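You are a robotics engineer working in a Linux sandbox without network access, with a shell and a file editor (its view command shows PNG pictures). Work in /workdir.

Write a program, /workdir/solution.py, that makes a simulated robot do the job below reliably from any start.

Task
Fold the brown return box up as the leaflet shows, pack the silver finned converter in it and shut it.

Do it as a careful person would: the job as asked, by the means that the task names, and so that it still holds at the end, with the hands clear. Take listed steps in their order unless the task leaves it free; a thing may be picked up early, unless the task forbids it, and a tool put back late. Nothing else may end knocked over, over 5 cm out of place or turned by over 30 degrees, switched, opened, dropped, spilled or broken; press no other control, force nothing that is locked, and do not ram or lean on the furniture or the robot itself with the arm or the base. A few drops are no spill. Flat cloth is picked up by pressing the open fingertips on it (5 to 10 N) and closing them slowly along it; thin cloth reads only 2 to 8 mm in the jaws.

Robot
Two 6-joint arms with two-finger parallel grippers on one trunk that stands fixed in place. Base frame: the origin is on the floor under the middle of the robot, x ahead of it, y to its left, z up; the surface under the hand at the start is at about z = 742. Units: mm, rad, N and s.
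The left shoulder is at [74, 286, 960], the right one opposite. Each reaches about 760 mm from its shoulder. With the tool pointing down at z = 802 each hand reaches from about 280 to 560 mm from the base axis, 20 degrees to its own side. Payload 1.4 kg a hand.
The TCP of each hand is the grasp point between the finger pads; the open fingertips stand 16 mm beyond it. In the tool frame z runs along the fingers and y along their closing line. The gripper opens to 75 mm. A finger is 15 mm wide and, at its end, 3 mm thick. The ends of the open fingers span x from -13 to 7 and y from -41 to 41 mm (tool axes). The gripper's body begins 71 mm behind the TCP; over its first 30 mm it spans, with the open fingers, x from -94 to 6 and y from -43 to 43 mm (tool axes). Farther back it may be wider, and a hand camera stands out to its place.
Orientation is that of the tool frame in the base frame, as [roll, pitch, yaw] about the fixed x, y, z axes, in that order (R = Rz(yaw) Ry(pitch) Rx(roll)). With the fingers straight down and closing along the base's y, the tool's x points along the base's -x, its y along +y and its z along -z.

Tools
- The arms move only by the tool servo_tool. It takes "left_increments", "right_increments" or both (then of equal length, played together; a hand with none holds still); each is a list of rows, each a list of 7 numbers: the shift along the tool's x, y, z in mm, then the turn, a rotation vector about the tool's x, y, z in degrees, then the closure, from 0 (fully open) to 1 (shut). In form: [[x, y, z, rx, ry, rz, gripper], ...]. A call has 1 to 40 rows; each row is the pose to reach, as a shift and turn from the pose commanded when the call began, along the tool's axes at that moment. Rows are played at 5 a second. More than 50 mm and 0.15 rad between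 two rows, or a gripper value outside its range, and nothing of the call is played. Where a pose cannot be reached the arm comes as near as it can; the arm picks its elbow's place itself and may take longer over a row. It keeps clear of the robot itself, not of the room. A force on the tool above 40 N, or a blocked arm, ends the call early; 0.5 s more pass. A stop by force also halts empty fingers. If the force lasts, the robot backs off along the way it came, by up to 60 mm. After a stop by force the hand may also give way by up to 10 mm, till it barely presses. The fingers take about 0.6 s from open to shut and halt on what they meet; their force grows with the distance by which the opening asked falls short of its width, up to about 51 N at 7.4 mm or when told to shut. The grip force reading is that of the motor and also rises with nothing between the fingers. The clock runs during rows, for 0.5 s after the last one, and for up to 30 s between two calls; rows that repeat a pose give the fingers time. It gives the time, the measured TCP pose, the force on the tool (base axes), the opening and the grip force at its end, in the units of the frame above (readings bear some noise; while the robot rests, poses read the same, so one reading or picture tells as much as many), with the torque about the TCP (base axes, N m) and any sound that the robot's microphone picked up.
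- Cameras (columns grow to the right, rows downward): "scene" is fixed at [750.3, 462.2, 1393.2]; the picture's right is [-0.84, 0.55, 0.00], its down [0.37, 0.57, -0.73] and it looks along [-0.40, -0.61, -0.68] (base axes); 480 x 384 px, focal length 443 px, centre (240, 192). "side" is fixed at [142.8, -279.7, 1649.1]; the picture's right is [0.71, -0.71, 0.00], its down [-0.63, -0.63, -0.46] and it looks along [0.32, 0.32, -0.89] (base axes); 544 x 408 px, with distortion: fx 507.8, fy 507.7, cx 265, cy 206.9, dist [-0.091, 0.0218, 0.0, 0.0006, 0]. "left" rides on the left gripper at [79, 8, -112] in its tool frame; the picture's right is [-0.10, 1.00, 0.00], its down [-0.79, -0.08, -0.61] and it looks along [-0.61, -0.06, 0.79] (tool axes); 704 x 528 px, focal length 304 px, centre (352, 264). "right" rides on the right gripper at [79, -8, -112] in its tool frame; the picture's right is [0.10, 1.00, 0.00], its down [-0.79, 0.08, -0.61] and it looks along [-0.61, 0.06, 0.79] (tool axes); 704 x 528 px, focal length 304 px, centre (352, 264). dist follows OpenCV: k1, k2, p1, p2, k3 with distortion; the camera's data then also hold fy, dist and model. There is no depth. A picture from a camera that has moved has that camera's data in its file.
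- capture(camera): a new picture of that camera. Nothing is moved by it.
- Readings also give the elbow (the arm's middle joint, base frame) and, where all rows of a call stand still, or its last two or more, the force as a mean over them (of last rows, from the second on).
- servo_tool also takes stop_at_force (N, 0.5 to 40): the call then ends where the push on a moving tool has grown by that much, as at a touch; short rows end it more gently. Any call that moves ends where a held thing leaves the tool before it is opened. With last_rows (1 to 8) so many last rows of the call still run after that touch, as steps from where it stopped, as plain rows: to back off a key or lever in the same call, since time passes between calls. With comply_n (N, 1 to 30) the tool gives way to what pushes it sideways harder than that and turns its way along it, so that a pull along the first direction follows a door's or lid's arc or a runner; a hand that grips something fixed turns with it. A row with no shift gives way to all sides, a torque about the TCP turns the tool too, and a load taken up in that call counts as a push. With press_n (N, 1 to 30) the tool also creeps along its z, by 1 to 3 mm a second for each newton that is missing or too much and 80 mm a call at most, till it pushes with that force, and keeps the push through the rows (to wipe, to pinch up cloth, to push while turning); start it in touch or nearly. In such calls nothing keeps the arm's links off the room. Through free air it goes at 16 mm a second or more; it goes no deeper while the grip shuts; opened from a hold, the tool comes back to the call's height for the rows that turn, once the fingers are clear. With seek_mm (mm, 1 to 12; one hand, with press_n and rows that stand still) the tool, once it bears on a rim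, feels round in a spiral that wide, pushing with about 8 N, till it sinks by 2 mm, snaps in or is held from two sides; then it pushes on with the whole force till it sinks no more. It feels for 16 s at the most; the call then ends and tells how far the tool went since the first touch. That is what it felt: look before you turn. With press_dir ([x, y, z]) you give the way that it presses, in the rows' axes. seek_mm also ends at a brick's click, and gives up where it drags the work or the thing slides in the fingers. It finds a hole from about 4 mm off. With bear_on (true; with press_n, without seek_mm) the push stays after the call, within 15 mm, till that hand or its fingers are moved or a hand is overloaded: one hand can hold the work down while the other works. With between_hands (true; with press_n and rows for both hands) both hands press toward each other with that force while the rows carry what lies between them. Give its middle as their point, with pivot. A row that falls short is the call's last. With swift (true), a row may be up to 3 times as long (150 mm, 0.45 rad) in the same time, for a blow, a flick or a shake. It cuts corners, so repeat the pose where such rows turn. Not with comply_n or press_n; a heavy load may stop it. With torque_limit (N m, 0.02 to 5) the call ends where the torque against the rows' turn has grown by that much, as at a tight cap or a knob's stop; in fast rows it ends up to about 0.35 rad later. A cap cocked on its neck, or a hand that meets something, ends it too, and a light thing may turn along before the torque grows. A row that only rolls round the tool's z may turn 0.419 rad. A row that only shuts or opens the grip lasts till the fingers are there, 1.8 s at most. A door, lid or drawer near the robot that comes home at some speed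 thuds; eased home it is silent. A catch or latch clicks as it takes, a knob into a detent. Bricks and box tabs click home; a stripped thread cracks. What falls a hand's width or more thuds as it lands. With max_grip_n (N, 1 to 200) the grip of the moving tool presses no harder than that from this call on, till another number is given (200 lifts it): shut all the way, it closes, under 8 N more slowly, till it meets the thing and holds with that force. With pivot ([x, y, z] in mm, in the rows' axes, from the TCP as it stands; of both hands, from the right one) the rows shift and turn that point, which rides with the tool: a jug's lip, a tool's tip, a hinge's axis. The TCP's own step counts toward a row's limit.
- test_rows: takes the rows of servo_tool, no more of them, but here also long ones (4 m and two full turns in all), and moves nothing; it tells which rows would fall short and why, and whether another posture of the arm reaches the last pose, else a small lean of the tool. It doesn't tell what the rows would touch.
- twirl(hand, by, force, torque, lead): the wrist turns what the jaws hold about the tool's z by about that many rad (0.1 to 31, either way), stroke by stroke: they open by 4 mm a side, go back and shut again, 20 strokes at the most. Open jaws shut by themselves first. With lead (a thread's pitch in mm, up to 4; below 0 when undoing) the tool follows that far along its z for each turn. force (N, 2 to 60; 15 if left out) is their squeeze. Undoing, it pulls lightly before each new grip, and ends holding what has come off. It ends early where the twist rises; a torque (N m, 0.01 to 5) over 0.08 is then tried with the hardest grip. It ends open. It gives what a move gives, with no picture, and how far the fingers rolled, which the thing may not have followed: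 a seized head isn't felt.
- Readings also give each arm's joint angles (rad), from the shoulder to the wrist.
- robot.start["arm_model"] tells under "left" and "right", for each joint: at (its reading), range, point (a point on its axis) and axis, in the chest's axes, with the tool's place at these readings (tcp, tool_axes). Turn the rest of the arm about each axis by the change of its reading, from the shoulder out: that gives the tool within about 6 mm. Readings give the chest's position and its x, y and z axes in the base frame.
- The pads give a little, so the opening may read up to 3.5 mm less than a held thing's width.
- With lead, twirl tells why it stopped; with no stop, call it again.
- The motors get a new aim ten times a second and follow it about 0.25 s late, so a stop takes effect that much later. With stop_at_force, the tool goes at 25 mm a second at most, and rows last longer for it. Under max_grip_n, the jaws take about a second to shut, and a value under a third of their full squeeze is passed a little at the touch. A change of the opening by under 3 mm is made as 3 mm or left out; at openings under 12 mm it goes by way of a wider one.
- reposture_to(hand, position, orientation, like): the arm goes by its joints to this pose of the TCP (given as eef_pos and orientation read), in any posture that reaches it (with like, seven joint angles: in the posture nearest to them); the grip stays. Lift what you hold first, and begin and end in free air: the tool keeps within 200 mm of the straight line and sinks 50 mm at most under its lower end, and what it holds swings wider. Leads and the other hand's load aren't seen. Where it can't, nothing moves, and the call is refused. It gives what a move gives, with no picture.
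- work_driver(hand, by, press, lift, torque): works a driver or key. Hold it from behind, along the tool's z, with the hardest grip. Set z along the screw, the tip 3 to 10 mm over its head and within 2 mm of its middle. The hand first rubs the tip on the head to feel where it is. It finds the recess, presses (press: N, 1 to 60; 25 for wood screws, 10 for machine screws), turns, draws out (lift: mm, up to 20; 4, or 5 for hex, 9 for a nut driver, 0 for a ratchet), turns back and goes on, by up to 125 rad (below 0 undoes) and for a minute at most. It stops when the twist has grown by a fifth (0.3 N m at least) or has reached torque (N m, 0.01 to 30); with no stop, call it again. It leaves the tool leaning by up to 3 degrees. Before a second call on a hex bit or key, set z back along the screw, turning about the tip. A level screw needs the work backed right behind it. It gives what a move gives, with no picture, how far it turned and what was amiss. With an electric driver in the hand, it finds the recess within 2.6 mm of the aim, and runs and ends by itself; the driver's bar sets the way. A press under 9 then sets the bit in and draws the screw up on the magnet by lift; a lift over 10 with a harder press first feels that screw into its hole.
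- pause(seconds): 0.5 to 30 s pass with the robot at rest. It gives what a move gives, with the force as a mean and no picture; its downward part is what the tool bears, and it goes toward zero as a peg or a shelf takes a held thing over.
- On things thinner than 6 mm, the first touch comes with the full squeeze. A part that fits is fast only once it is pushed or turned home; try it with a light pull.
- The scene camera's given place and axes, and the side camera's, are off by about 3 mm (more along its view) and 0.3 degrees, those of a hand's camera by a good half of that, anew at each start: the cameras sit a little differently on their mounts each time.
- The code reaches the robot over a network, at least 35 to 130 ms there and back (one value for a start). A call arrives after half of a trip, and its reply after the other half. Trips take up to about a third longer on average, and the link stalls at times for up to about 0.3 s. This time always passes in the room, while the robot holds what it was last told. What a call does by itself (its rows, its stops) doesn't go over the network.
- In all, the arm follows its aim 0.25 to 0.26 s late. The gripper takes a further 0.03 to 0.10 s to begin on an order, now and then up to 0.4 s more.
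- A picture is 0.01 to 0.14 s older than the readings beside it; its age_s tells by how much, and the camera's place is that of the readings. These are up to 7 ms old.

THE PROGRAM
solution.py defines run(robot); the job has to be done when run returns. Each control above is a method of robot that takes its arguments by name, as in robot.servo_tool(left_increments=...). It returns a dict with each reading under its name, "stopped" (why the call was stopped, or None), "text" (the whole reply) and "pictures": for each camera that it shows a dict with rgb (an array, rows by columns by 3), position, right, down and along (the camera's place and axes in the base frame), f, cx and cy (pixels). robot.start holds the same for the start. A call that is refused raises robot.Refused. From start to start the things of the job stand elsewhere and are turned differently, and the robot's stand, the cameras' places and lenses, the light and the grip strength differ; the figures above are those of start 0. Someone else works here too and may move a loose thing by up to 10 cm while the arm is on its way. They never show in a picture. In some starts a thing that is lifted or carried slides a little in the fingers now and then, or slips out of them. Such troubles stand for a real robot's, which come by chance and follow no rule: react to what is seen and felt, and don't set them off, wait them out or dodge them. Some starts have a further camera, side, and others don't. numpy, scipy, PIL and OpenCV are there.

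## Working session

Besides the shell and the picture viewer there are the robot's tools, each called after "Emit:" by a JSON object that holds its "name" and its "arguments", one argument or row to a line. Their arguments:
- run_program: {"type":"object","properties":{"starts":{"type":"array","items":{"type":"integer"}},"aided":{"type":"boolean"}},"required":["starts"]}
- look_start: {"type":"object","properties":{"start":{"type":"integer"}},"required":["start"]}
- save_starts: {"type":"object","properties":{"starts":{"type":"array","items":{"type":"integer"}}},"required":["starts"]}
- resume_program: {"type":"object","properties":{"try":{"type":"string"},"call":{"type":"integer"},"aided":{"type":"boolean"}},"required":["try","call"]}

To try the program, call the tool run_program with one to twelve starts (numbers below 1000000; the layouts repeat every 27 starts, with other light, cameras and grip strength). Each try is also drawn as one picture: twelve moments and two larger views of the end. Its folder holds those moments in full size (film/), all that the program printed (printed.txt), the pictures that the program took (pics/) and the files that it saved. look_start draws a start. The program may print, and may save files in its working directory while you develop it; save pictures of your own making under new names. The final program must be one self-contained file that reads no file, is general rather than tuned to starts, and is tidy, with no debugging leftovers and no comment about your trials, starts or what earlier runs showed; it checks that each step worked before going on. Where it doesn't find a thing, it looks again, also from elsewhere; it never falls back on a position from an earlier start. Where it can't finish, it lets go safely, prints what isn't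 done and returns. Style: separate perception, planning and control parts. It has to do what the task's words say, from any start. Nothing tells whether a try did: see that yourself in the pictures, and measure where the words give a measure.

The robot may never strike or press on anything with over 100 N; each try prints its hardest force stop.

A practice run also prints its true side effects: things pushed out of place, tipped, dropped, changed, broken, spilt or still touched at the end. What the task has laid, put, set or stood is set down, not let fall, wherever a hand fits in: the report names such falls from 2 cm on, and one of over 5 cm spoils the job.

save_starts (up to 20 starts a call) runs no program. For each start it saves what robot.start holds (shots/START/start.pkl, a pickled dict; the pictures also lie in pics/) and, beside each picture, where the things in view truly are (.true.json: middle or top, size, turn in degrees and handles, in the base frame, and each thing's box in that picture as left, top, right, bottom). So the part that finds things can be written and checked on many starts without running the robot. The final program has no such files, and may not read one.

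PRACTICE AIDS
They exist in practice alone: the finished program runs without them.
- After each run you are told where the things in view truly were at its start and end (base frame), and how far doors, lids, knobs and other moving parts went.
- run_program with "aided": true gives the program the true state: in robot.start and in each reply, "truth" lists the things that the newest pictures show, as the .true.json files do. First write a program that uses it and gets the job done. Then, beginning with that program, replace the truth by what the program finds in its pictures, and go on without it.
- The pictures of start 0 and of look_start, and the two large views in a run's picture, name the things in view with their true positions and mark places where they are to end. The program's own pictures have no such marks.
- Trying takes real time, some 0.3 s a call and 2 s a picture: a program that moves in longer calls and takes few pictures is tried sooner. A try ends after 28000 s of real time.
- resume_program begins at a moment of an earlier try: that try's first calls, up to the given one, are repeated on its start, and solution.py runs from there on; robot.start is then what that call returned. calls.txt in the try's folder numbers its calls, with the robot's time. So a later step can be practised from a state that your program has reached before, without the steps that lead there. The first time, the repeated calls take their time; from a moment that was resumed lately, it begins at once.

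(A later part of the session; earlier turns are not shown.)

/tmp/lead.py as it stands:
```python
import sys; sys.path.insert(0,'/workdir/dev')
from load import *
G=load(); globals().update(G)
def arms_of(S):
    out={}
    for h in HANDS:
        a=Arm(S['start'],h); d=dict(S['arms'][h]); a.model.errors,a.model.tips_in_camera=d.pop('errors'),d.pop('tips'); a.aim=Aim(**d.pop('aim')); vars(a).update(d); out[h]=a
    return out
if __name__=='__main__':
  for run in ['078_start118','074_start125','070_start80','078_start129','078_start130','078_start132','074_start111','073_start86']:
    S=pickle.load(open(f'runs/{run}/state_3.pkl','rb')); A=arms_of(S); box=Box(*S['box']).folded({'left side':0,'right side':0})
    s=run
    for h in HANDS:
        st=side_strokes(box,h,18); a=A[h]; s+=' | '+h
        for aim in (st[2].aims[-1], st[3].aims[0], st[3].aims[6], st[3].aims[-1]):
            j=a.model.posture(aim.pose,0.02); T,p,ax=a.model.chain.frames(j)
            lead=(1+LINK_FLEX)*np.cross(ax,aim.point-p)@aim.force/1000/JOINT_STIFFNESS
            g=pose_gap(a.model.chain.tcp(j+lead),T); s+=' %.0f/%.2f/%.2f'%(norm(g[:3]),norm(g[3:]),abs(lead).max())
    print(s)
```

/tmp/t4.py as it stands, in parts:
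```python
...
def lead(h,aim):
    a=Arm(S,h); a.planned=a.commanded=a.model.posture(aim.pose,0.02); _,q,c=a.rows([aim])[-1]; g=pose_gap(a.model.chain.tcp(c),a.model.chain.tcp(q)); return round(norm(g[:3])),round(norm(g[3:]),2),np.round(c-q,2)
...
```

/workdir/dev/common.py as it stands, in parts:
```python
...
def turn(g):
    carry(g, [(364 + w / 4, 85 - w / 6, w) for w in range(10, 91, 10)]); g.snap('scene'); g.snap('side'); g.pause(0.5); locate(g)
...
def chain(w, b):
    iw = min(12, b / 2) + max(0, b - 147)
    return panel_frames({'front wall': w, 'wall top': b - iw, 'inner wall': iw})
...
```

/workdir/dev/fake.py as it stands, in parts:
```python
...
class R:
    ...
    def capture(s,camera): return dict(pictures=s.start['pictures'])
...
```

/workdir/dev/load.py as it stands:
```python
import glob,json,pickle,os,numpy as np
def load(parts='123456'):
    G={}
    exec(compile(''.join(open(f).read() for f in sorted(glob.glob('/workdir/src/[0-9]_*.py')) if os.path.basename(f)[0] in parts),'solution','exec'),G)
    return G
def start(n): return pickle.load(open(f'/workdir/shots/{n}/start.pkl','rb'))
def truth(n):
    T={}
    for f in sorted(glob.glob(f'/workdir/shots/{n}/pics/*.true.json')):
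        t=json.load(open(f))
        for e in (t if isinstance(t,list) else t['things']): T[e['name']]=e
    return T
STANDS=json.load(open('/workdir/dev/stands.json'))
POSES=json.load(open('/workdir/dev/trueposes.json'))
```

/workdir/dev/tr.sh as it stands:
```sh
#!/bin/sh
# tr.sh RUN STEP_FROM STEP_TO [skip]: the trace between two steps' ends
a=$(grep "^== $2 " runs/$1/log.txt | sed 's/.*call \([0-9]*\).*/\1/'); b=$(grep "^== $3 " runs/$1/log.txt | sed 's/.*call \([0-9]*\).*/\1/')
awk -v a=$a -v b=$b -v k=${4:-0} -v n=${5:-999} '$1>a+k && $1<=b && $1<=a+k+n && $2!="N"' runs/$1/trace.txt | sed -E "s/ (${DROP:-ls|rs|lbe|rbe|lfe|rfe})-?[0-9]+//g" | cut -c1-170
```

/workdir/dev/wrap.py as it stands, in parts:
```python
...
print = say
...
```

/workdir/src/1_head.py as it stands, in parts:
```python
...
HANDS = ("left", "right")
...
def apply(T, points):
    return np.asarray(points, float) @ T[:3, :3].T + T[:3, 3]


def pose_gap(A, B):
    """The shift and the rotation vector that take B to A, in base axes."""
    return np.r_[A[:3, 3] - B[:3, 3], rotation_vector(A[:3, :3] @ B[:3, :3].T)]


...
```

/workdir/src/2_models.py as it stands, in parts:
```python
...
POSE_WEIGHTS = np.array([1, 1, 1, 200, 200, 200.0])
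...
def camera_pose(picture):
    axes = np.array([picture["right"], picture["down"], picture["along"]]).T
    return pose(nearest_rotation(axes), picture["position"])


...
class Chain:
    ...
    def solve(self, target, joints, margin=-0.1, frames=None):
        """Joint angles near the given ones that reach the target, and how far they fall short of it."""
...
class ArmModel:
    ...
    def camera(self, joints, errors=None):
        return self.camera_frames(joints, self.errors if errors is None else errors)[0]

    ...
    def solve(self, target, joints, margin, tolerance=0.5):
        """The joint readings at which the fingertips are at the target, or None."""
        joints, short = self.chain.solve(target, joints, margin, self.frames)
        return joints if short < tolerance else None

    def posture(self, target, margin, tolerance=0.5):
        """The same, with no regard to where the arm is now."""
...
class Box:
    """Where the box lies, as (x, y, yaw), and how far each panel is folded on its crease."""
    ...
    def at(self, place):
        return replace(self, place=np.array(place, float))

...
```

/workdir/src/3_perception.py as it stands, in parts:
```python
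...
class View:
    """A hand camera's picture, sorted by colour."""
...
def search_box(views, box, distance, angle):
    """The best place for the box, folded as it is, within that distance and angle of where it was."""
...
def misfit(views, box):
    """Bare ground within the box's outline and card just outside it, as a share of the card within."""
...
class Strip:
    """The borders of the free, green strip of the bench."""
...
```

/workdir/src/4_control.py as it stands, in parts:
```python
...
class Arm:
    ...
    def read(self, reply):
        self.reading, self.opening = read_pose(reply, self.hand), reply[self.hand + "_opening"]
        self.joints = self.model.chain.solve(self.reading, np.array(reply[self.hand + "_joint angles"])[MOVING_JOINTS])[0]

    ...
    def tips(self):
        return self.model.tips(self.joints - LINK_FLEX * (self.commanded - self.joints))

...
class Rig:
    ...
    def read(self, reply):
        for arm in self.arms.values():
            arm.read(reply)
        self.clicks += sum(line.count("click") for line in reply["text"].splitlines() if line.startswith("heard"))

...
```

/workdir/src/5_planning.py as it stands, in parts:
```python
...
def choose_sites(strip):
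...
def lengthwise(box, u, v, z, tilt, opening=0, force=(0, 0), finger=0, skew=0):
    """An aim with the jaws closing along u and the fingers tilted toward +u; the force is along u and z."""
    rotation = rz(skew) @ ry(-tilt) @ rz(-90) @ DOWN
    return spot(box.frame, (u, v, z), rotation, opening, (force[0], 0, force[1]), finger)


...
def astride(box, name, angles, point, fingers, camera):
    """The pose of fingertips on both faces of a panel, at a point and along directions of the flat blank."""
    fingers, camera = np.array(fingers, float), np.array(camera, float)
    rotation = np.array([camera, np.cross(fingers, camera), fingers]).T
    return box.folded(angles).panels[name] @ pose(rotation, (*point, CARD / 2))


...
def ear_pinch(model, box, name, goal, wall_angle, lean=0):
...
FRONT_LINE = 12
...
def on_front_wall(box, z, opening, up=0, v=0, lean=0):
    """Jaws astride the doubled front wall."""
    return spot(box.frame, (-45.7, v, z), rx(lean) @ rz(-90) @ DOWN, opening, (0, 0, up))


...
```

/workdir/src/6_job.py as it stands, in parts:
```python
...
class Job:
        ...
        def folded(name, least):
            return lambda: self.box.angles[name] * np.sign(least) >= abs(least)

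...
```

```bash
cd /workdir && cat > /tmp/j.py <<'P'
exec(open('/tmp/lead.py').read().split("if __name__")[0])
for run in ['078_start149','078_start129','078_start132','074_start111']:
    S=pickle.load(open(f'runs/{run}/state_11.pkl','rb')); A=arms_of(S); box=Box(*S['box']); a=A['right']
    print(run, box.place.round(), 'errors', np.degrees(a.model.errors[:6]).round(1), 'low', a.model.chain.low.round(2), 'high', a.model.chain.high.round(2))
    j=a.planned
    for aim in [lengthwise(box, -51.5, FRONT_LINE, 6, 0, 29, (0, -6), -1), on_front_wall(box, 16, 14, 4, FRONT_LINE, 5), on_front_wall(box, 16, 14, 4, FRONT_LINE, 10),on_front_wall(box, 6, 0, -20, FRONT_LINE, 10)]:
        j=a.model.solve(aim.pose,j,0.02,45); print('   ',j.round(2), pose_gap(aim.pose,a.model.tips(j)).round(2))
P
python3 /tmp/j.py; for r in 078_start129 078_start132 074_start111 078_start130; do DROP='lbe|rbe|ls|rs|lfe|rfe' dev/tr.sh $r 11 12 | grep -A1 "aim (-46 12 16)"; done
```

```text
078_start149 [389.  89.  92.] errors [ 0.1  0.5  0.4  4.1 -1.4 -2.6] low [-2.58 -1.54  0.33 -1.54  0.03 -2.06] high [3.02 2.06 3.05 1.54 3.11 2.06]
    [0.77 1.17 0.87 1.03 1.58 0.78] [ 0.  0.  0. -0.  0.  0.]
    [0.74 1.24 0.7  1.19 1.53 0.75] [ 0.  0.  0. -0.  0.  0.]
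    [0.72 1.42 0.35 1.42 1.47 0.72] [ 0.8   0.68  0.08 -0.    0.    0.  ]
    [0.72 1.44 0.35 1.4  1.47 0.72] [ 0.56  0.48  0.04 -0.    0.    0.  ]
078_start129 [383.  77.  91.] errors [-1.9 -0.2  1.2 -0.4  0.1 -0. ] low [-2.58 -1.54  0.33 -1.54  0.03 -2.06] high [3.02 2.06 3.05 1.54 3.11 2.06]
    [0.8  1.09 1.04 1.01 1.55 0.75] [ 0.  0.  0. -0.  0. -0.]
    [0.76 1.14 0.92 1.15 1.5  0.72] [ 0.  0.  0.  0. -0.  0.]
    [0.74 1.25 0.71 1.31 1.44 0.69] [ 0.  0.  0. -0.  0.  0.]
    [0.74 1.27 0.72 1.29 1.44 0.69] [-0.  0.  0.  0. -0. -0.]
078_start132 [377.  98.  91.] errors [ 0.8  0.7  0.1  1.6 -0.4  4. ] low [-2.58 -1.54  0.33 -1.54  0.03 -2.06] high [3.02 2.06 3.05 1.54 3.11 2.06]
    [0.79 1.16 0.89 1.06 1.56 0.72] [ 0.  0.  0. -0.  0.  0.]
    [0.75 1.22 0.74 1.21 1.51 0.68] [ 0.  0.  0. -0.  0.  0.]
    [0.73 1.42 0.37 1.45 1.45 0.65] [ 0.  0.  0. -0.  0.  0.]
    [0.73 1.42 0.4  1.41 1.45 0.65] [-0.01 -0.   -0.    0.   -0.   -0.  ]
074_start111 [381.  67.  91.] errors [ 0.6  0.1  0.3 -2.5 -1.   2. ] low [-2.58 -1.54  0.33 -1.54  0.03 -2.06] high [3.02 2.06 3.05 1.54 3.11 2.06]
    [0.74 1.07 1.08 1.03 1.58 0.7 ] [ 0.  0.  0.  0. -0. -0.]
    [0.71 1.12 0.96 1.17 1.52 0.66] [0. 0. 0. 0. 0. 0.]
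    [0.69 1.24 0.75 1.33 1.47 0.64] [ 0.  0.  0. -0.  0.  0.]
    [0.69 1.25 0.77 1.31 1.47 0.64] [-0.  0. -0.  0. -0. -0.]
316 r aim (-46 12 16) is (-46 14 24) open 14.9 F[2.5 2.2 -1.2] o[-2.4 -1.3 30.9] | [373.0, 86.8, 92.4] fw88 wt70 iw95
317 r aim (-46 12 18) is (-48 14 24) open 8.6 F[-1.2 -1.3 -0.9] o[-2.8 -1.7 29.7] | [373.0, 86.8, 92.4] fw90 wt69 iw111
323 r aim (-46 12 16) is (-46 14 18) open 13.6 F[-5.6 -4.4 -2.0] o[-0.4 1.5 30.3] | [394.8, 89.8, 89.7] fw89 wt60 iw110
324 r aim (-46 12 18) is (-48 14 19) open 8.4 F[-1.0 -1.0 0.0] o[-0.1 1.1 29.7] | [394.8, 89.8, 89.7] fw90 wt61 iw118
304 r aim (-46 12 16) is (-45 13 20) open 14.3 F[-5.7 -5.2 -3.2] o[-1.0 0.4 30.5] | [381.6, 61.0, 89.8] fw89 wt72 iw96
305 r aim (-46 12 18) is (-47 14 20) open 9.2 F[2.2 1.3 -3.3] o[-0.8 -0.2 28.0] | [381.6, 61.0, 89.8] fw90 wt70 iw108
305 r aim (-46 12 16) is (-46 12 21) open 14.1 F[-5.0 -4.6 -0.9] o[-0.2 0.1 27.8] | [389.4, 81.2, 91.8] fw88 wt70 iw97
306 r aim (-46 12 18) is (-47 12 22) open 8.7 F[-1.5 -0.5 -1.1] o[-0.4 0.3 27.2] | [389.4, 81.2, 91.8] fw90 wt69 iw111
```

```bash
cd /workdir && cat > /tmp/j.py <<'P'
exec(open('/tmp/lead.py').read().split("if __name__")[0])
import re,subprocess
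for d in sorted(glob.glob('runs/07[0348]_*/state_11.pkl')):
    run=d.split('/')[1]
    S=pickle.load(open(d,'rb')); A=arms_of(S); box=Box(*S['box']); a=A['right']
    j=a.planned; out=[]
    for aim in [lengthwise(box, -51.5, FRONT_LINE, 6, 0, 29, (0, -6), -1), on_front_wall(box, 16, 14, 4, FRONT_LINE, 10)]:
        j=a.model.solve(aim.pose,j,0.02,45); out.append((j[2].round(2),j[3].round(2),norm(pose_gap(aim.pose,a.model.tips(j))*POSE_WEIGHTS).round(0)))
    l=[x for x in open(f'runs/{run}/trace.txt') if 'r aim (-46 12 16)' in x]
    print(run,int(run.split('start')[1])%27,box.place.round(),*['%.2f %.2f %d |'%o for o in out],l and re.search(r'is .*?\]',l[0])[0])
P
python3 /tmp/j.py
```

```text
070_start54 0 [385.  61.  90.] 1.09 1.00 0 | 0.78 1.29 0 | is (-46 15 16) open 14.3 F[-2.9 -0.8 -4.8]
070_start55 1 [382.  68.  91.] 1.07 1.01 0 | 0.75 1.30 0 | is (-46 14 11) open 14.4 F[-9.3 -6.6 -4.0]
070_start60 6 [411.  92.  91.] 0.53 1.28 0 | 0.35 1.52 23 | is (-44 13 17) open 15.4 F[5.6 5.9 -7.5]
070_start62 8 [382.  64.  91.] 1.13 0.95 0 | 0.83 1.24 0 | is (-45 15 11) open 14.8 F[-9.3 -5.0 -4.4]
070_start63 9 [384.  67.  91.] 1.09 0.99 0 | 0.79 1.27 0 | is (-47 16 20) open 14.0 F[-10.0 -9.2 -2.9]
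070_start66 12 [381.  88.  90.] 0.94 1.07 0 | 0.55 1.40 0 | is (-43 12 16) open 15.0 F[6.2 8.0 -5.4]
070_start79 25 [382.  66.  91.] 1.11 0.96 0 | 0.81 1.25 0 | []
070_start80 26 [382. 134.  90.] 0.35 1.33 1 | 0.35 1.40 16 | is (-44 10 11) open 15.0 F[4.6 4.8 -4.7]
073_start83 2 [382.  64.  91.] 1.11 1.02 0 | 0.80 1.31 0 | is (-45 16 13) open 14.5 F[-12.3 -7.4 -3.6]
073_start86 5 [381.  58.  86.] 1.20 0.94 0 | 0.96 1.19 0 | is (-43 12 13) open 14.9 F[-4.9 -1.8 -5.3]
073_start88 7 [382.  66.  89.] 1.11 0.98 0 | 0.82 1.26 0 | is (-47 15 23) open 14.4 F[-6.5 -4.0 -2.3]
073_start91 10 [384.  69.  91.] 1.07 0.95 0 | 0.74 1.24 0 | is (-44 13 12) open 14.9 F[-10.2 -8.2 -4.4]
073_start94 13 [382.  66.  91.] 1.10 0.96 0 | 0.79 1.25 0 | is (-47 15 14) open 10.6 F[-9.8 -11.9 -5.1]
073_start95 14 [380.  96.  90.] 0.94 0.99 0 | 0.54 1.32 0 | is (-31 0 29) open 14.0 F[-7.1 -6.4 -2.5]
074_start111 3 [381.  67.  91.] 1.08 1.03 0 | 0.75 1.33 0 | is (-45 13 20) open 14.3 F[-5.7 -5.2 -3.2]
074_start112 4 [381.  76.  91.] 1.06 1.00 0 | 0.74 1.29 0 | is (-47 15 19) open 14.3 F[5.1 4.8 -4.0]
074_start119 11 [384.  67.  91.] 1.08 0.99 0 | 0.77 1.28 0 | is (-45 14 11) open 14.6 F[2.0 2.5 -6.3]
074_start123 15 [379.  65.  91.] 1.10 1.01 0 | 0.79 1.30 0 | is (-46 14 19) open 14.2 F[-10.5 -8.9 -2.7]
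074_start124 16 [381.  67.  91.] 1.09 0.96 0 | 0.78 1.25 0 | is (-48 12 15) open 13.8 F[-6.4 -5.5 -3.5]
074_start125 17 [383.  78.  91.] 1.05 0.96 0 | 0.71 1.26 0 | is (-47 13 12) open 15.1 F[-9.9 -8.2 -3.9]
074_start127 19 [382.  67.  91.] 1.10 0.97 0 | 0.78 1.26 0 | is (-45 15 18) open 14.4 F[-10.0 -7.3 -3.0]
078_start118 10 [385.  71.  91.] 1.06 0.95 0 | 0.73 1.25 0 | is (-44 13 15) open 14.7 F[-8.9 -7.2 -3.8]
078_start128 20 [383.  68.  92.] 1.07 1.00 0 | 0.73 1.31 0 | is (-46 15 20) open 13.7 F[-8.6 -6.0 -3.2]
078_start129 21 [383.  77.  91.] 1.04 1.01 0 | 0.71 1.31 0 | is (-46 14 24) open 14.9 F[2.5 2.2 -1.2]
078_start130 22 [382.  79.  91.] 0.98 1.02 0 | 0.59 1.34 0 | is (-46 12 21) open 14.1 F[-5.0 -4.6 -0.9]
078_start131 23 [383.  79.  86.] 1.04 1.01 0 | 0.76 1.27 0 | is (-44 12 14) open 15.4 F[-9.7 -7.8 -3.6]
078_start132 24 [377.  98.  91.] 0.89 1.06 0 | 0.37 1.45 0 | is (-46 14 18) open 13.6 F[-5.6 -4.4 -2.0]
078_start149 14 [389.  89.  92.] 0.87 1.03 0 | 0.35 1.42 2 | is (-26 -9 24) open 14.8 F[-4.4 -3.2 -3.0]
```

```bash
cd /workdir && ls runs/078_start149/film; DROP='lbe|rbe|ls|rs|lfe|rfe' dev/tr.sh 073_start95 11 12 | sed -n 12,30p; cat > solution.py <<'P'
import numpy as np, cv2
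def run(robot):
    s=robot.start
    for k in ('right_joint angles','right_elbow','right_eef_pos','right_orientation','right_force','left_joint angles'): print(k,s[k])
    print(s['text'][-500:])
    for cam in ('scene','side','left','right'):
        try: robot.capture(camera=cam)
        except robot.Refused as e: print(e)
P
```

```text
00_0s.png
01_42s.png
02_98s.png
03_143s.png
04_232s.png
05_326s.png
06_502s.png
07_701s.png
08_869s.png
09_1016s.png
10_1252s.png
11_1403s.png
353 r aim (-52 12 6) is (-50 12 2) open 27.6 F[3.1 3.2 4.6] o[1.5 0.7 23.7] | [401.4, 91.4, 89.1] fw89 wt98 iw52
354 r aim (-43 12 3) is (-43 12 3) open 14.0 F[0.6 0.4 0.9] o[-1.2 -0.4 1.1] | [401.4, 91.8, 89.3] fw89 wt72 iw101
355 l aim (28 11 5) is (37 14 -1) open 0.0 F[-2.6 0.2 30.8] o[0.3 0.5 0.6] | [401.4, 91.8, 89.3] fw89 wt72 iw101
356 r aim (-51 12 7) is (-50 12 4) open 14.0 F[4.7 3.9 -2.1] o[-2.9 0.7 31.3] | [401.4, 91.8, 89.3] fw89 wt72 iw101
357 r aim (-46 12 16) is (-31 0 29) open 14.0 F[-7.1 -6.4 -2.5] o[-2.5 1.2 30.1] | [401.4, 92.0, 89.3] fw89 wt72 iw98
358 r aim (-46 12 18) is (-42 11 18) open 8.6 F[-1.6 -1.5 -0.1] o[-1.9 1.1 30.2] | [401.4, 91.6, 89.1] fw90 wt70 iw110
359 r aim (-42 11 18) is (-41 12 16) open 8.6 F[2.7 0.3 3.8] o[-2.2 0.6 30.5] | [401.4, 91.6, 89.1] fw90 wt70 iw110
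360 l aim (28 11 75) is (32 12 57) open 0.0 F[0.8 -0.2 -2.3] o[2.3 2.5 4.0] | [401.4, 91.6, 89.1] fw90 wt71 iw109
362 l aim (35 45 90) is (34 45 88) open 0.0 F[1.1 -0.3 -1.9] o[3.2 2.2 3.1] | [401.4, 91.6, 89.1] fw90 wt71 iw109
363 l aim (-25 58 64) is (-24 56 68) open 0.0 F[0.9 1.9 2.8] o[3.2 3.5 3.0] | [401.4, 91.6, 89.1] fw90 wt71 iw109
364 l aim (-53 58 54) is (-53 57 53) open 0.0 F[-1.4 1.5 3.2] o[2.2 0.3 3.5] | [401.4, 91.6, 89.1] fw90 wt71 iw109
365 l aim (-53 58 41) is (-52 62 39) open 0.0 F[-0.3 -1.3 24.5] o[2.7 1.9 3.2] | [401.4, 91.6, 89.1] fw90 wt72 iw109
366 r aim (-46 12 6) is (-43 12 14) open 9.1 F[0.3 2.0 25.3] o[1.5 -0.3 22.4] | [401.4, 91.6, 89.1] fw90 wt81 iw100
367 r aim (-46 12 6) is (-42 12 15) open 8.8 F[5.9 6.2 4.8] o[1.5 0.7 24.5] | [401.4, 91.4, 89.1] fw90 wt83 iw97
368 r aim (-46 12 8) is (-46 15 5) open 13.8 F[-1.6 -0.5 -0.4] o[0.1 0.6 24.8] | [401.4, 91.2, 89.3] fw90 wt88 iw92
369 r aim (-46 12 14) is (-45 15 12) open 13.8 F[-1.5 -0.9 -0.5] o[0.2 1.2 23.0] | [401.4, 91.2, 89.3] fw90 wt88 iw91
370 l aim (-53 58 60) is (-52 61 56) open 0.0 F[2.1 -0.3 -4.1] o[-0.2 -0.5 -0.5] | [394.0, 91.0, 90.0] fw89 wt88 iw91
371 l aim (32 65 92) is (21 70 89) open 0.0 F[2.5 -10.7 -2.6] o[-9.4 3.2 2.0] | [390.8, 149.0, 76.2] fw89 wt88 iw92
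372 r aim (-46 12 10) is (13 24 37) open 21.6 F[1.1 12.0 3.3] o[2.2 -9.4 -5.0] | [392.2, 142.2, 70.6] fw89 wt88 iw92 rw2
```

Emit:
{"name": "resume_program", "arguments": {
  "try": "078_start149",
  "call": 373,
  "aided": true
}}

```text
start 149: the program ran to its end; ended at 809 s after 4 calls; force stops 0; side effects: pk box is still touched; pk box front is still touched; pk box inner is still touched; picture: runs/079_start149/film.png
truly, at the start (base frame, mm): brown return box middle [395.0, 137.0, 741.0], turned -62.0 degrees; silver finned converter middle [234.0, -39.0, 752.0], turned -4.0 degrees; brown return box inside top [397.0, 137.0, 743.0], turned -62.0 degrees; burnt fan middle [229.0, -180.0, 754.0], turned -96.0 degrees; brown return box right front ear middle [381.0, 15.0, 741.0], turned to -0.0 degrees (shut 90.0, open 0.0); tray middle [360.0, -160.0, 754.0], turned -90.0 degrees; brown return box inner wall middle [296.0, 84.0, 741.0], turned to 0.0 degrees (shut 90.0, open 0.0); brown return box left side middle [348.0, 226.0, 741.0], turned to 0.0 degrees (shut 90.0, open 0.0); brown return box left back ear middle [408.0, 257.0, 741.0], turned to 0.0 degrees (shut 90.0, open 0.0); brown return box wall top middle [315.0, 94.0, 741.0], turned to -0.0 degrees (shut 90.0, open 0.0); brown return box left front ear middle [287.0, 193.0, 741.0], turned to -0.0 degrees (shut 90.0, open 0.0); brown return box front wall middle [335.0, 105.0, 741.0], turned to -0.0 degrees (shut 90.0, open 0.0); brown return box left lid wing middle [471.0, 279.0, 741.0], turned to 0.0 degrees (shut 90.0, open 0.0); brown return box right side middle [442.0, 48.0, 741.0], turned to 0.0 degrees (shut 90.0, open 0.0); brown return box back wall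 middle [456.0, 168.0, 741.0], turned to 0.0 degrees (shut 90.0, open 0.0); black test lead middle [345.0, 473.0, 744.0]
truly, at the end (base frame, mm): brown return box middle [415.0, 89.0, 741.0], turned 3.0 degrees; silver finned converter middle [551.0, -53.0, 752.0], turned -1.0 degrees; brown return box inside top [415.0, 90.0, 743.0], turned 3.0 degrees; brown return box front wall middle [418.0, 40.0, 761.0], turned to 89.8 degrees (shut 90.0, open 0.0); brown return box inner wall middle [418.0, 46.0, 763.0], turned to 109.3 degrees (shut 90.0, open 0.0); brown return box wall top middle [418.0, 43.0, 781.0], turned to 70.8 degrees (shut 90.0, open 0.0); brown return box back wall middle [411.0, 157.0, 742.0], turned to 1.0 degrees (shut 90.0, open 0.0); brown return box left front ear middle [359.0, 40.0, 761.0], turned to 89.5 degrees (shut 90.0, open 0.0); brown return box right front ear middle [477.0, 46.0, 761.0], turned to 89.5 degrees (shut 90.0, open 0.0); brown return box left side middle [333.0, 84.0, 761.0], turned to 87.7 degrees (shut 90.0, open 0.0); brown return box left back ear middle [315.0, 145.0, 760.0], turned to -40.6 degrees (shut 90.0, open 0.0); brown return box lid middle [408.0, 220.0, 743.0], turned to -0.0 degrees (shut 90.0, open 0.0); brown return box right side middle [497.0, 94.0, 761.0], turned to 87.7 degrees (shut 90.0, open 0.0); brown return box right back ear middle [514.0, 149.0, 759.0], turned to -67.8 degrees (shut 90.0, open 0.0); brown return box left lid wing middle [317.0, 217.0, 743.0], turned to 0.6 degrees (shut 90.0, open 0.0); brown return box right lid wing middle [498.0, 227.0, 743.0], turned to 0.3 degrees (shut 90.0, open 0.0)
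truly, parts that move: brown return box right front ear turns from 90 (shut) to 0 (open) degrees: -0 at the start, -1 to 159.4 on the way, 89.5 at the end; brown return box inner wall turns from 90 (shut) to 0 (open) degrees: 0 at the start, 0 to 109.3 on the way, 109.3 at the end; brown return box left side turns from 90 (shut) to 0 (open) degrees: 0 at the start, 0 to 135 on the way, 87.7 at the end; brown return box left back ear turns from 90 (shut) to 0 (open) degrees: 0 at the start, -100.8 to 0.7 on the way, -40.6 at the end; brown return box wall top turns from 90 (shut) to 0 (open) degrees: -0 at the start, -0 to 96.8 on the way, 70.8 at the end; brown return box left front ear turns from 90 (shut) to 0 (open) degrees: -0 at the start, -1.4 to 159.5 on the way, 89.5 at the end; brown return box front wall turns from 90 (shut) to 0 (open) degrees: -0 at the start, -0 to 93.6 on the way, 89.8 at the end; brown return box left lid wing turns from 90 (shut) to 0 (open) degrees: 0 at the start, 0 to 0.7 on the way, 0.6 at the end
right_joint angles [0.717, 1.363, 0.0, 0.436, 1.269, 1.47, 0.703]
right_elbow [270.1, -117.0, 1014.0]
right_eef_pos [418.0, 72.2, 778.4]
right_orientation [3.018, -0.011, -3.122]
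right_force [-20.4, -17.7, -0.1]
left_joint angles [0.157, 0.761, 0.0, 1.976, 0.161, 0.845, 0.154]
: [418.0, 72.2, 778.4]
right_orientation: [3.018, -0.011, -3.122]
right_force: [-20.4, -17.7, -0.1]
right_mean force: [-12.4, -10.5, 1.77]
right_ft_torque: [1.19, -1.93, 0.04]
right_opening: 9.4
right_gripper_force: 35.4
right_joint angles: [0.717, 1.363, 0.0, 0.436, 1.269, 1.47, 0.703]
right_elbow: [270.1, -117.0, 1014.0]
right joints allow a turn about the tool's z of: [1.222, 0.0]
chest position: [-0.7, -0.4, 960.0]
chest axes: [[1.0, 0.0, 0.0006], [0.0, 1.0, 0.0002], [-0.0006, -0.0002, 1.0]]
```

```bash
cd /workdir && ls runs/079_start149/pics | head; python3 - <<'P'
import cv2,glob,numpy as np
fs=sorted(glob.glob('/workdir/runs/079_start149/pics/*.png'))
ims=[cv2.imread(f) for f in fs if 'scene' in f or 'side' in f][-2:]
ims=[cv2.resize(i,(int(i.shape[1]*700/i.shape[0]),700),interpolation=cv2.INTER_CUBIC) for i in ims]
cv2.imwrite('/tmp/a.png',np.hstack(ims))
P
```

```text
425_scene.json
425_scene.png
426_side.json
426_side.png
427_left.json
427_left.png
428_right.json
428_right.png
```

View /tmp/a.png

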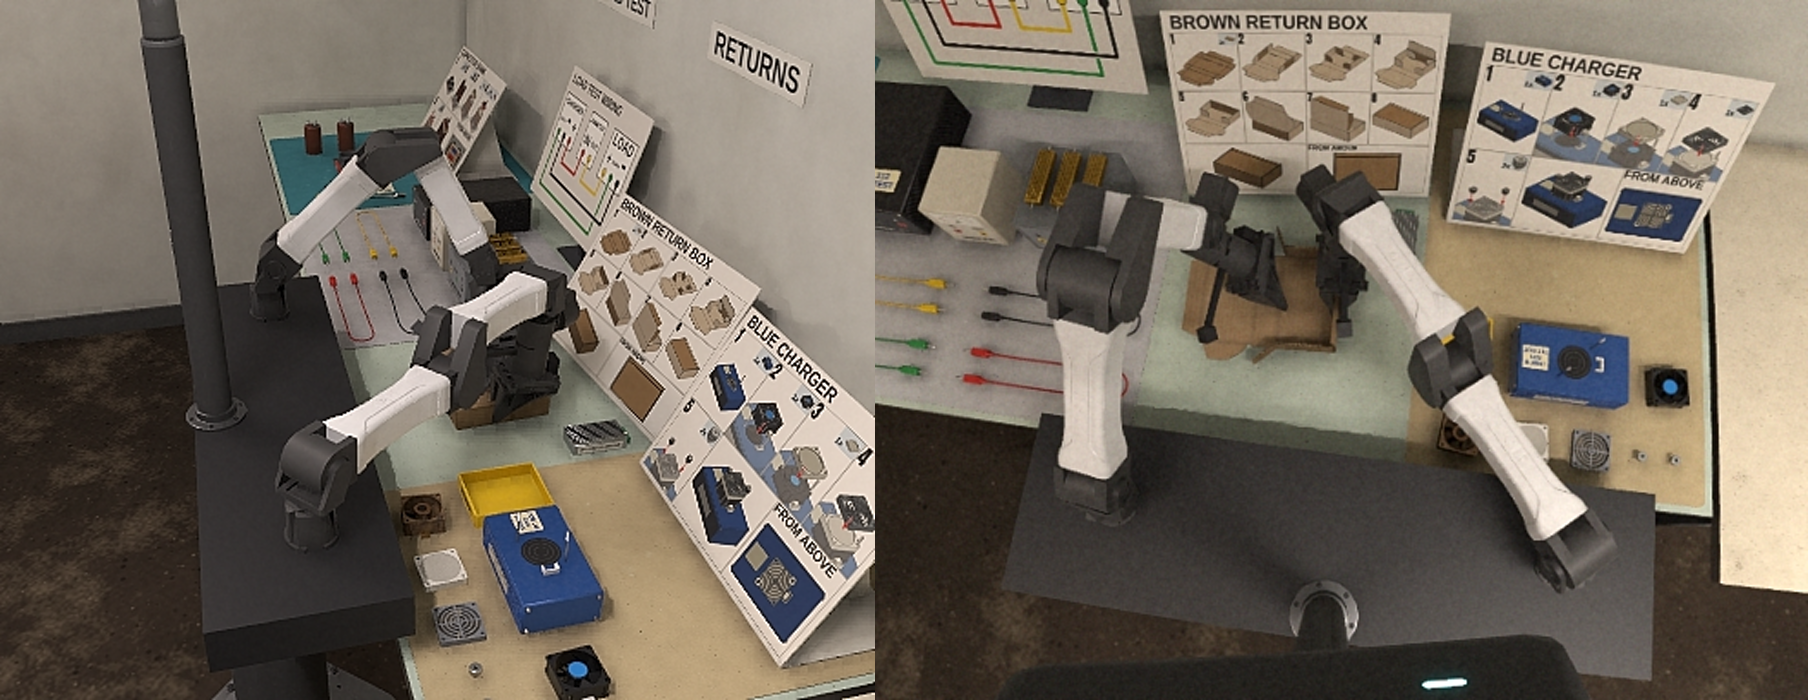

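```bash
cd /workdir && for r in 073_start95 078_start149 073_start91 078_start118 070_start66 078_start130 078_start132; do echo $r $(grep "  strip" runs/$r/log.txt | cut -d'{' -f2); done; cat > /tmp/k.py <<'P'
exec(open('/tmp/lead.py').read().split("if __name__")[0])
S=pickle.load(open('runs/078_start149/state_11.pkl','rb')); A=arms_of(S); box=Box(*S['box']).folded({'front wall':90,'wall top':71,'inner wall':109,'left side':88,'right side':88,'left front ear':90,'right front ear':90})
for h,n in (('left',427),('right',428)):
    p=json.load(open(f'runs/079_start149/pics/{n}_{h}.json')); p['rgb']=cv2.imread(f'runs/079_start149/pics/{n}_{h}.png')[...,::-1]
    m=A[h].model; q0=np.array({'right':[0.717,1.363,0.436,1.269,1.47,0.703],'left':[0.157,0.761,1.976,0.161,0.845,0.154]}[h])
    q=m.chain.solve(camera_pose(p)@inv(m.mount),q0)[0]; v=View(p,h,q,m.camera(q))
    b=search_box([v],box,60,12); print(h,q.round(3),box.place.round(1),b.place.round(1),misfit([v],b),misfit([v],box), apply(inv(b.frame),m.tips(q)[:3,3]).round())
P
python3 /tmp/k.py
```

```text
073_start95 'left': [-0.7, -0.2, 0.4, 6.0, 0.1, 1.8, 0.6, -0.9, 15.7], 'right': [0.2, 0.3, 0.1, 4.3, -1.4, -2.9, 0.0, 2.4, 15.0]}
078_start149 'left': [-0.5, -0.3, 0.5, 5.9, 0.1, 1.7, -0.1, 0.1, 15.3], 'right': [0.1, 0.5, 0.4, 4.1, -1.4, -2.6, -0.7, 1.1, 18.7]}
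073_start91 'left': [1.2, -0.1, 0.4, -0.9, -0.5, -0.8, 2.3, 0.1, 14.6], 'right': [-1.5, -0.2, 0.8, 3.3, -0.8, 1.4, 3.8, 0.1, 13.6]}
078_start118 'left': [1.2, -0.1, 0.7, -1.4, -0.5, -0.6, -1.6, -0.5, 19.2], 'right': [-1.5, -0.1, 0.8, 3.2, -0.8, 1.6, -0.1, 1.0, 16.2]}
070_start66 'left': [-0.3, 0.3, 0.7, 1.1, 1.1, -3.4, 1.4, 1.6, 15.6], 'right': [0.3, 0.3, 0.7, -0.7, -1.1, 4.1, -1.0, -0.4, 20.2]}
078_start130 'left': [0.2, -0.1, 0.5, -0.3, -1.3, 1.3, 1.6, 0.4, 13.7], 'right': [-1.3, 0.7, 0.3, 1.8, -2.0, 3.4, -1.9, 0.3, 16.1]}
078_start132 'left': [-0.4, -0.3, 0.7, 5.1, 1.8, 1.0, 0.4, 1.0, 14.2], 'right': [0.8, 0.7, 0.1, 1.6, -0.4, 4.0, 0.9, -0.4, 15.2]}
left [0.155 0.76  1.977 0.162 0.844 0.153] [389.1  89.   91.8] [393.1  85.   90.3] 0.028727721053828568 0.04697939689556182 [41. 16. -5.]
right [0.718 1.375 0.439 1.275 1.47  0.7  ] [389.1  89.   91.8] [407.1 106.   91.8] 0.018968100426200417 0.44602382437691235 [-48.  14.  13.]
```

```bash
cd /workdir && cat > /tmp/d.py <<'P'
exec(open('/tmp/lead.py').read().split("if __name__")[0])
def probe(m,box,name,goal,wall_angle):
    try: p=ear_pinch(m,box,name,goal,wall_angle)
    except Trouble: return 'X'
    j=m.posture(p.take[0].aims[0].pose,.06); j1=m.solve(p.turn[0].aims[0].pose,j,.06); j2=j1
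    for a in p.turn[0].aims: j2=m.solve(a.pose,j2,.06)
    return '%d(n%d)'%(p.angle,len(p.turn[0].aims))
for d in sorted(glob.glob('runs/07[0348]_*/state_5.pkl')):
    run=d.split('/')[1]
    S=pickle.load(open(d,'rb')); A=arms_of(S); box=Box(*S['box']); m=A['right'].model
    print(run,int(run.split('start')[1])%27,box.place.round(),[probe(m,box.at(box.place+dd),'right back ear',-130,88) for dd in ((0,0,0),(0,0,4),(0,0,8),(0,12,0),(12,0,0),(0,0,-8))])
S=pickle.load(open('runs/078_start132/state_5.pkl','rb')); A=arms_of(S); box=Box(*S['box']); m=A['right'].model
for flip in (1,-1):
  for ang in (0,-30,-60,-90,-120):
    T=astride(box,'right back ear',{'right side':88,'right back ear':ang},(79,-98.5),(0,1,0),(-flip,0,0))
    j,short=m.chain.solve(T,np.array([0,.9,1,1,1.57,0]),.06,m.frames); print(flip,ang,j.round(2),round(short,1))
P
python3 /tmp/d.py
```

```text
070_start54 0 [372.  45.   2.] ['-90(n19)', '-90(n19)', '-95(n17)', '-130(n21)', '-90(n19)', '-130(n22)']
070_start55 1 [372.  90.   5.] ['-130(n21)', 'X', 'X', '-130(n21)', 'X', '-130(n22)']
070_start60 6 [363. 109.   0.] ['-130(n22)', '-130(n21)', 'X', '-130(n22)', '-130(n22)', '-130(n23)']
070_start62 8 [370.  95.   6.] ['-130(n21)', 'X', 'X', '-130(n21)', '-130(n21)', '-130(n23)']
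070_start63 9 [367.  89.   1.] ['-130(n22)', '-130(n21)', 'X', '-130(n22)', '-130(n22)', '-130(n23)']
070_start66 12 [365.  96.   6.] ['-90(n13)', 'X', 'X', 'X', 'X', '-130(n22)']
070_start79 25 [365.  86.  -3.] ['-130(n22)', '-130(n22)', '-130(n21)', '-130(n23)', '-130(n22)', '-130(n24)']
070_start80 26 [366. 145.   1.] ['-130(n22)', '-130(n21)', '-130(n21)', '-130(n23)', '-130(n22)', '-130(n24)']
073_start83 2 [372.  87.   6.] ['-90(n13)', 'X', 'X', 'X', 'X', '-130(n22)']
073_start86 5 [362.  92.   6.] ['-130(n21)', 'X', 'X', '-130(n21)', '-130(n21)', '-130(n23)']
073_start88 7 [367.  90.   2.] ['-130(n22)', '-130(n21)', 'X', '-130(n22)', '-130(n22)', '-130(n24)']
073_start91 10 [358.  88.  -1.] ['-130(n22)', '-130(n21)', '-90(n16)', '-130(n22)', '-130(n21)', '-130(n23)']
073_start94 13 [356.  91.  -2.] ['-130(n23)', '-130(n22)', '-130(n21)', '-130(n23)', '-130(n22)', '-130(n24)']
073_start95 14 [363.  89.   6.] ['-130(n21)', 'X', 'X', '-130(n21)', '-130(n21)', '-130(n23)']
074_start111 3 [368.  84.  -0.] ['-130(n21)', '-85(n15)', 'X', '-130(n22)', '-130(n21)', '-130(n23)']
074_start112 4 [365.  90.   4.] ['-130(n21)', '-130(n21)', 'X', '-130(n22)', '-130(n21)', '-130(n23)']
074_start119 11 [372.  93.   1.] ['-130(n22)', '-130(n21)', 'X', '-130(n22)', '-130(n22)', '-130(n23)']
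074_start123 15 [369.  90.  -2.] ['-130(n22)', '-130(n21)', '-90(n13)', '-130(n22)', '-130(n22)', '-130(n23)']
074_start124 16 [364.  85.   6.] ['-130(n21)', 'X', 'X', '-130(n21)', 'X', '-130(n22)']
074_start125 17 [367.  91.   5.] ['-130(n21)', 'X', 'X', '-130(n21)', '-130(n21)', '-130(n23)']
074_start127 19 [364.  91.   3.] ['-130(n21)', '-130(n21)', 'X', '-130(n22)', '-130(n21)', '-130(n23)']
078_start118 10 [359.  84.  -0.] ['-130(n22)', '-130(n21)', '-90(n16)', '-130(n22)', '-130(n21)', '-130(n23)']
078_start128 20 [360.  90.  -0.] ['-130(n23)', '-130(n22)', '-130(n21)', '-130(n23)', '-130(n22)', '-130(n24)']
078_start129 21 [364.  93.   2.] ['-130(n21)', '-130(n21)', 'X', '-130(n22)', '-130(n21)', '-130(n23)']
078_start130 22 [367. 103.  -3.] ['-130(n22)', '-130(n21)', 'X', '-130(n22)', '-130(n22)', '-130(n24)']
078_start131 23 [368.  97.   2.] ['-130(n21)', '-85(n12)', 'X', '-130(n21)', '-130(n21)', '-130(n23)']
078_start132 24 [358. 102.   7.] ['X', 'X', 'X', 'X', 'X', '-130(n21)']
078_start149 14 [362.  92.   8.] ['-130(n21)', 'X', 'X', '-130(n21)', '-130(n21)', '-130(n22)']
1 0 [0.63 1.38 0.39 1.28 1.54 0.46] 9.2
1 -30 [0.58 1.23 0.7  1.16 1.54 0.92] 0.0
1 -60 [0.55 1.01 1.14 0.94 1.53 1.42] 0.0
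1 -90 [0.57 0.86 1.45 0.79 1.53 1.96] 0.0
1 -120 [0.46 0.83 1.54 0.77 1.38 2.  ] 87.2
-1 0 [0.23 1.4  0.63 1.48 0.94 2.  ] 264.4
-1 -30 [ 0.75  0.99  1.18  0.92  1.56 -2.  ] 11.5
-1 -60 [ 0.74  1.    1.15  0.94  1.54 -1.54] 0.0
-1 -90 [ 0.73  1.03  1.1   0.96  1.54 -1.02] 0.0
-1 -120 [ 0.73  1.05  1.06  0.98  1.54 -0.5 ] 0.0
```

```bash
cd /workdir && cat > /tmp/d.py <<'P'
exec(open('/tmp/lead.py').read().split("if __name__")[0])
from multiprocessing import Pool
def probe(m,box,name,goal,wall_angle):
    try: p=ear_pinch(m,box,name,goal,wall_angle)
    except Trouble: return 0
    return abs(p.angle)
YAWS=(-10,-7,-4,-1,2,5,8)
def one(d):
    S=pickle.load(open(d,'rb')); A=arms_of(S); site=choose_sites(Strip(**S['strip'])).sides; out=[]
    for yaw in YAWS:
        row=[]
        for dx in (-10,10):
            box=Box(np.r_[site[:2]+(dx,0),yaw]).folded({'left side':70,'right side':70})
            row.append([probe(A[h].model,box,f'{h} {e} ear',g,w) for h in HANDS for e,g,w in (('front',160,80),('back',-130,88))])
        out.append(row)
    return out
ds=sorted(glob.glob('runs/07[0348]_*/state_5.pkl'))[::2]
with Pool(2) as p: R=np.array(p.map(one,ds))
print('cols: lfe lbe rfe rbe; min / 15th pct / median')
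for i,y in enumerate(YAWS):
    for k,dx in enumerate((-10,10)): print(y,dx,R[:,i,k].min(0).round(),np.percentile(R[:,i,k],15,axis=0).round(),np.median(R[:,i,k],0).round())
P
time python3 /tmp/d.py
```

```text
cols: lfe lbe rfe rbe; min / 15th pct / median
-10 -10 [100. 110. 160. 130.] [105. 110. 160. 130.] [105. 112. 160. 130.]
-10 10 [100. 110. 160. 130.] [105. 110. 160. 130.] [105. 115. 160. 130.]
-7 -10 [ 95. 105. 160. 130.] [100. 110. 160. 130.] [102. 110. 160. 130.]
-7 10 [100. 105. 160. 130.] [100. 110. 160. 130.] [105. 110. 160. 130.]
-4 -10 [ 95. 105. 160. 130.] [ 95. 105. 160. 130.] [100. 108. 160. 130.]
-4 10 [ 95. 105. 160. 130.] [ 95. 105. 160. 130.] [100. 110. 160. 130.]
-1 -10 [ 90. 100. 160. 130.] [ 90. 100. 160. 130.] [ 95. 105. 160. 130.]
-1 10 [ 90. 100. 160. 130.] [ 95. 105. 160. 130.] [ 95. 105. 160. 130.]
2 -10 [ 90. 100. 160. 130.] [ 90. 100. 160. 130.] [ 90. 100. 160. 130.]
2 10 [ 90. 100. 160.  85.] [ 90. 100. 160. 130.] [ 92. 102. 160. 130.]
5 -10 [ 90.  95. 160.  85.] [ 90.  95. 160.  85.] [160. 100. 160. 130.]
5 10 [ 90.  95. 160.   0.] [ 90.  95. 160.   0.] [ 90. 100. 160. 130.]
8 -10 [160.  90. 160.   0.] [160.  95. 160.  90.] [160.  95. 160. 110.]
8 10 [160.  95. 160.   0.] [160.  95. 160.   0.] [160.  95. 160.   0.]
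real	1m9.014s
user	2m0.648s
sys	0m0.064s
```

```bash
cd /workdir && grep -n "converter\|strip" runs/078_start128/log.txt | cut -c1-160; tail -32 runs/078_start128/log.txt | cut -c1-170
```

```text
12:  strip [144.3, 554.3, -149.7, 290.3] {'left': [-0.3, 0.2, 0.6, 1.0, -0.2, -0.5, -1.1, 2.0, 16.7], 'right': [0.5, -0.2, 0.9, 0.3, 1.0, -4.1, -3.6, 0.4, 19.8]
15:  converter 2 [229.3, -93.7, 21.0] score 2.84 true ([241.0, -81.0, 752.0], 21.0, 0)
16:  converter 3 [228.2, -85.6, 22.0] score 2.98 true ([241.0, -81.0, 752.0], 21.0, 0)
17:  converter 4 [322.7, -115.2, -1.0] score 2.89 true ([332.0, -101.0, 752.0], 0.0, 0)
19:  converter 6 [321.2, -114.7, 0.0] score 2.79 true ([332.0, -101.0, 752.0], 0.0, 0)
20:  converter 7 [321.7, -97.7, 0.0] score 3.09 true ([332.0, -101.0, 752.0], 0.0, 0)
21:  converter 8 [487.1, -114.9, -1.0] score 2.67 true ([500.0, -104.0, 752.0], 0.0, 0)
23:== 1 put the converter out of the way: ok, attempts 2, call 160, t 277
  look 41 (call 392) [321.5, 61.2, 89.9] misfit 0.01 err [-6.7, -1.6, 0.2] lbe -42/-43 wt 81/90 iw 98/89 
   call 396 left hand out of reach, approached as far as the arm can: row 19 (row 19: the arm would meet the robot's body; short by 4.0 mm and 0.122 rad)
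  look 42 (call 400) [322.2, 61.5, 90.4] misfit 0.01 err [-5.6, -0.7, 0.1] lbe 20/6 wt 81/94 iw 98/87 
  look 43 (call 407) [321.4, 61.5, 90.5] misfit 0.01 err [-6.4, -0.7, 0.3] lbe 79/80 wt 81/94 iw 98/86 
== 15 fold in the left back ear: ok, attempts 2, call 407, t 922
  look 44 (call 414) [321.7, 61.5, 90.5] misfit 0.01 err [-6.1, -0.3, 0.3] lbe 95/95 wt 81/94 iw 98/86 
== 16 crease the left back ear: ok, attempts 1, call 414, t 945
  look 45 (call 422) [331.9, 56.2, 100.1] misfit 0.01 err [-4.7, -0.4, 0.5] rbe 61/58 wt 81/92 iw 98/86 
== 17 fold in the right back ear: ok, attempts 1, call 422, t 976
  look 46 (call 429) [330.7, 56.2, 100.1] misfit 0.01 err [-5.9, -0.2, 0.5] rbe 97/95 wt 81/95 iw 98/86 
== 18 crease the right back ear: ok, attempts 1, call 429, t 997
  look 47 (call 435) [328.9, 56.2, 99.9] misfit 0.02 err [-7.1, -0.1, 0.6] wt 81/93 iw 98/86 bw 0/0 lid 0/-0 
  look 48 (call 440) [330.1, 55.9, 100.1] misfit 0.01 err [-6.1, -0.5, 0.7] wt 81/94 iw 98/87 bw 0/0 lid -1/-0 
   call 443 left hand out of reach, approached as far as the arm can: row 2 (row 2: the arm would meet the robot's body; short by 3.0 mm and 0.0 rad)
Trying to raise the back wall: the left hand was kept from its path.
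   call 447 left hand out of reach, approached as far as the arm can: row 7 (row 7: the arm would meet the robot's body; short by 12.0 mm and 0.0 rad)
  look 49 (call 455) [329.1, 54.7, 99.8] misfit 0.01 err [-6.9, -1.0, 0.4] wt 81/92 iw 98/87 bw 0/0 lid -0/-0 
  look 50 (call 457) [329.4, 54.7, 99.8] misfit 0.01 err [-6.6, -1.0, 0.4] wt 81/92 iw 98/87 bw 0/0 lid -0/-0 
  look 51 (call 462) [329.1, 53.5, 99.8] misfit 0.01 err [-6.7, -1.5, 0.6] wt 81/92 iw 98/89 bw 0/0 lid -0/-0 
   call 465 left hand out of reach, approached as far as the arm can: row 2 (row 2: the arm would meet the robot's body; short by 3.0 mm and 0.0 rad)
Trying to raise the back wall: the left hand was kept from its path.
   call 469 left hand out of reach, approached as far as the arm can: row 7 (row 7: the arm would meet the robot's body; short by 11.0 mm and 0.0 rad)
  look 52 (call 479) [328.3, 52.0, 99.8] misfit 0.01 err [-6.7, -1.3, 0.4] iw 98/89 bw 0/0 lid 0/0 
  look 53 (call 481) [328.3, 52.0, 99.8] misfit 0.01 err [-6.7, -1.3, 0.4] iw 98/89 bw 0/0 lid 0/0 
  look 54 (call 486) [328.0, 50.2, 99.6] misfit 0.02 err [-6.8, -2.2, 0.2] bw 0/0 lid -0/-0 
Trying to raise the back wall: the left hand was kept from its path.
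  look 55 (call 501) [328.0, 49.9, 99.6] misfit 0.01 err [-7.0, -1.8, 0.3] bw 0/0 lid -1/-0 
  look 56 (call 503) [328.0, 49.9, 99.8] misfit 0.02 err [-7.0, -1.8, 0.4] bw 0/0 lid -1/-0 
  look 57 (call 508) [328.0, 48.1, 99.6] misfit 0.01 err [-7.0, -2.1, 0.4] bw 0/-0 lid -1/-0 
Trying to raise the back wall: the left hand was kept from its path.
  look 58 (call 524) [328.7, 49.2, 99.6] misfit 0.01 err [-6.3, -1.1, 0.3] bw 0/0 lid -1/-0 
== 19 raise the back wall: FAILED, attempts 3, call 524, t 1173
```

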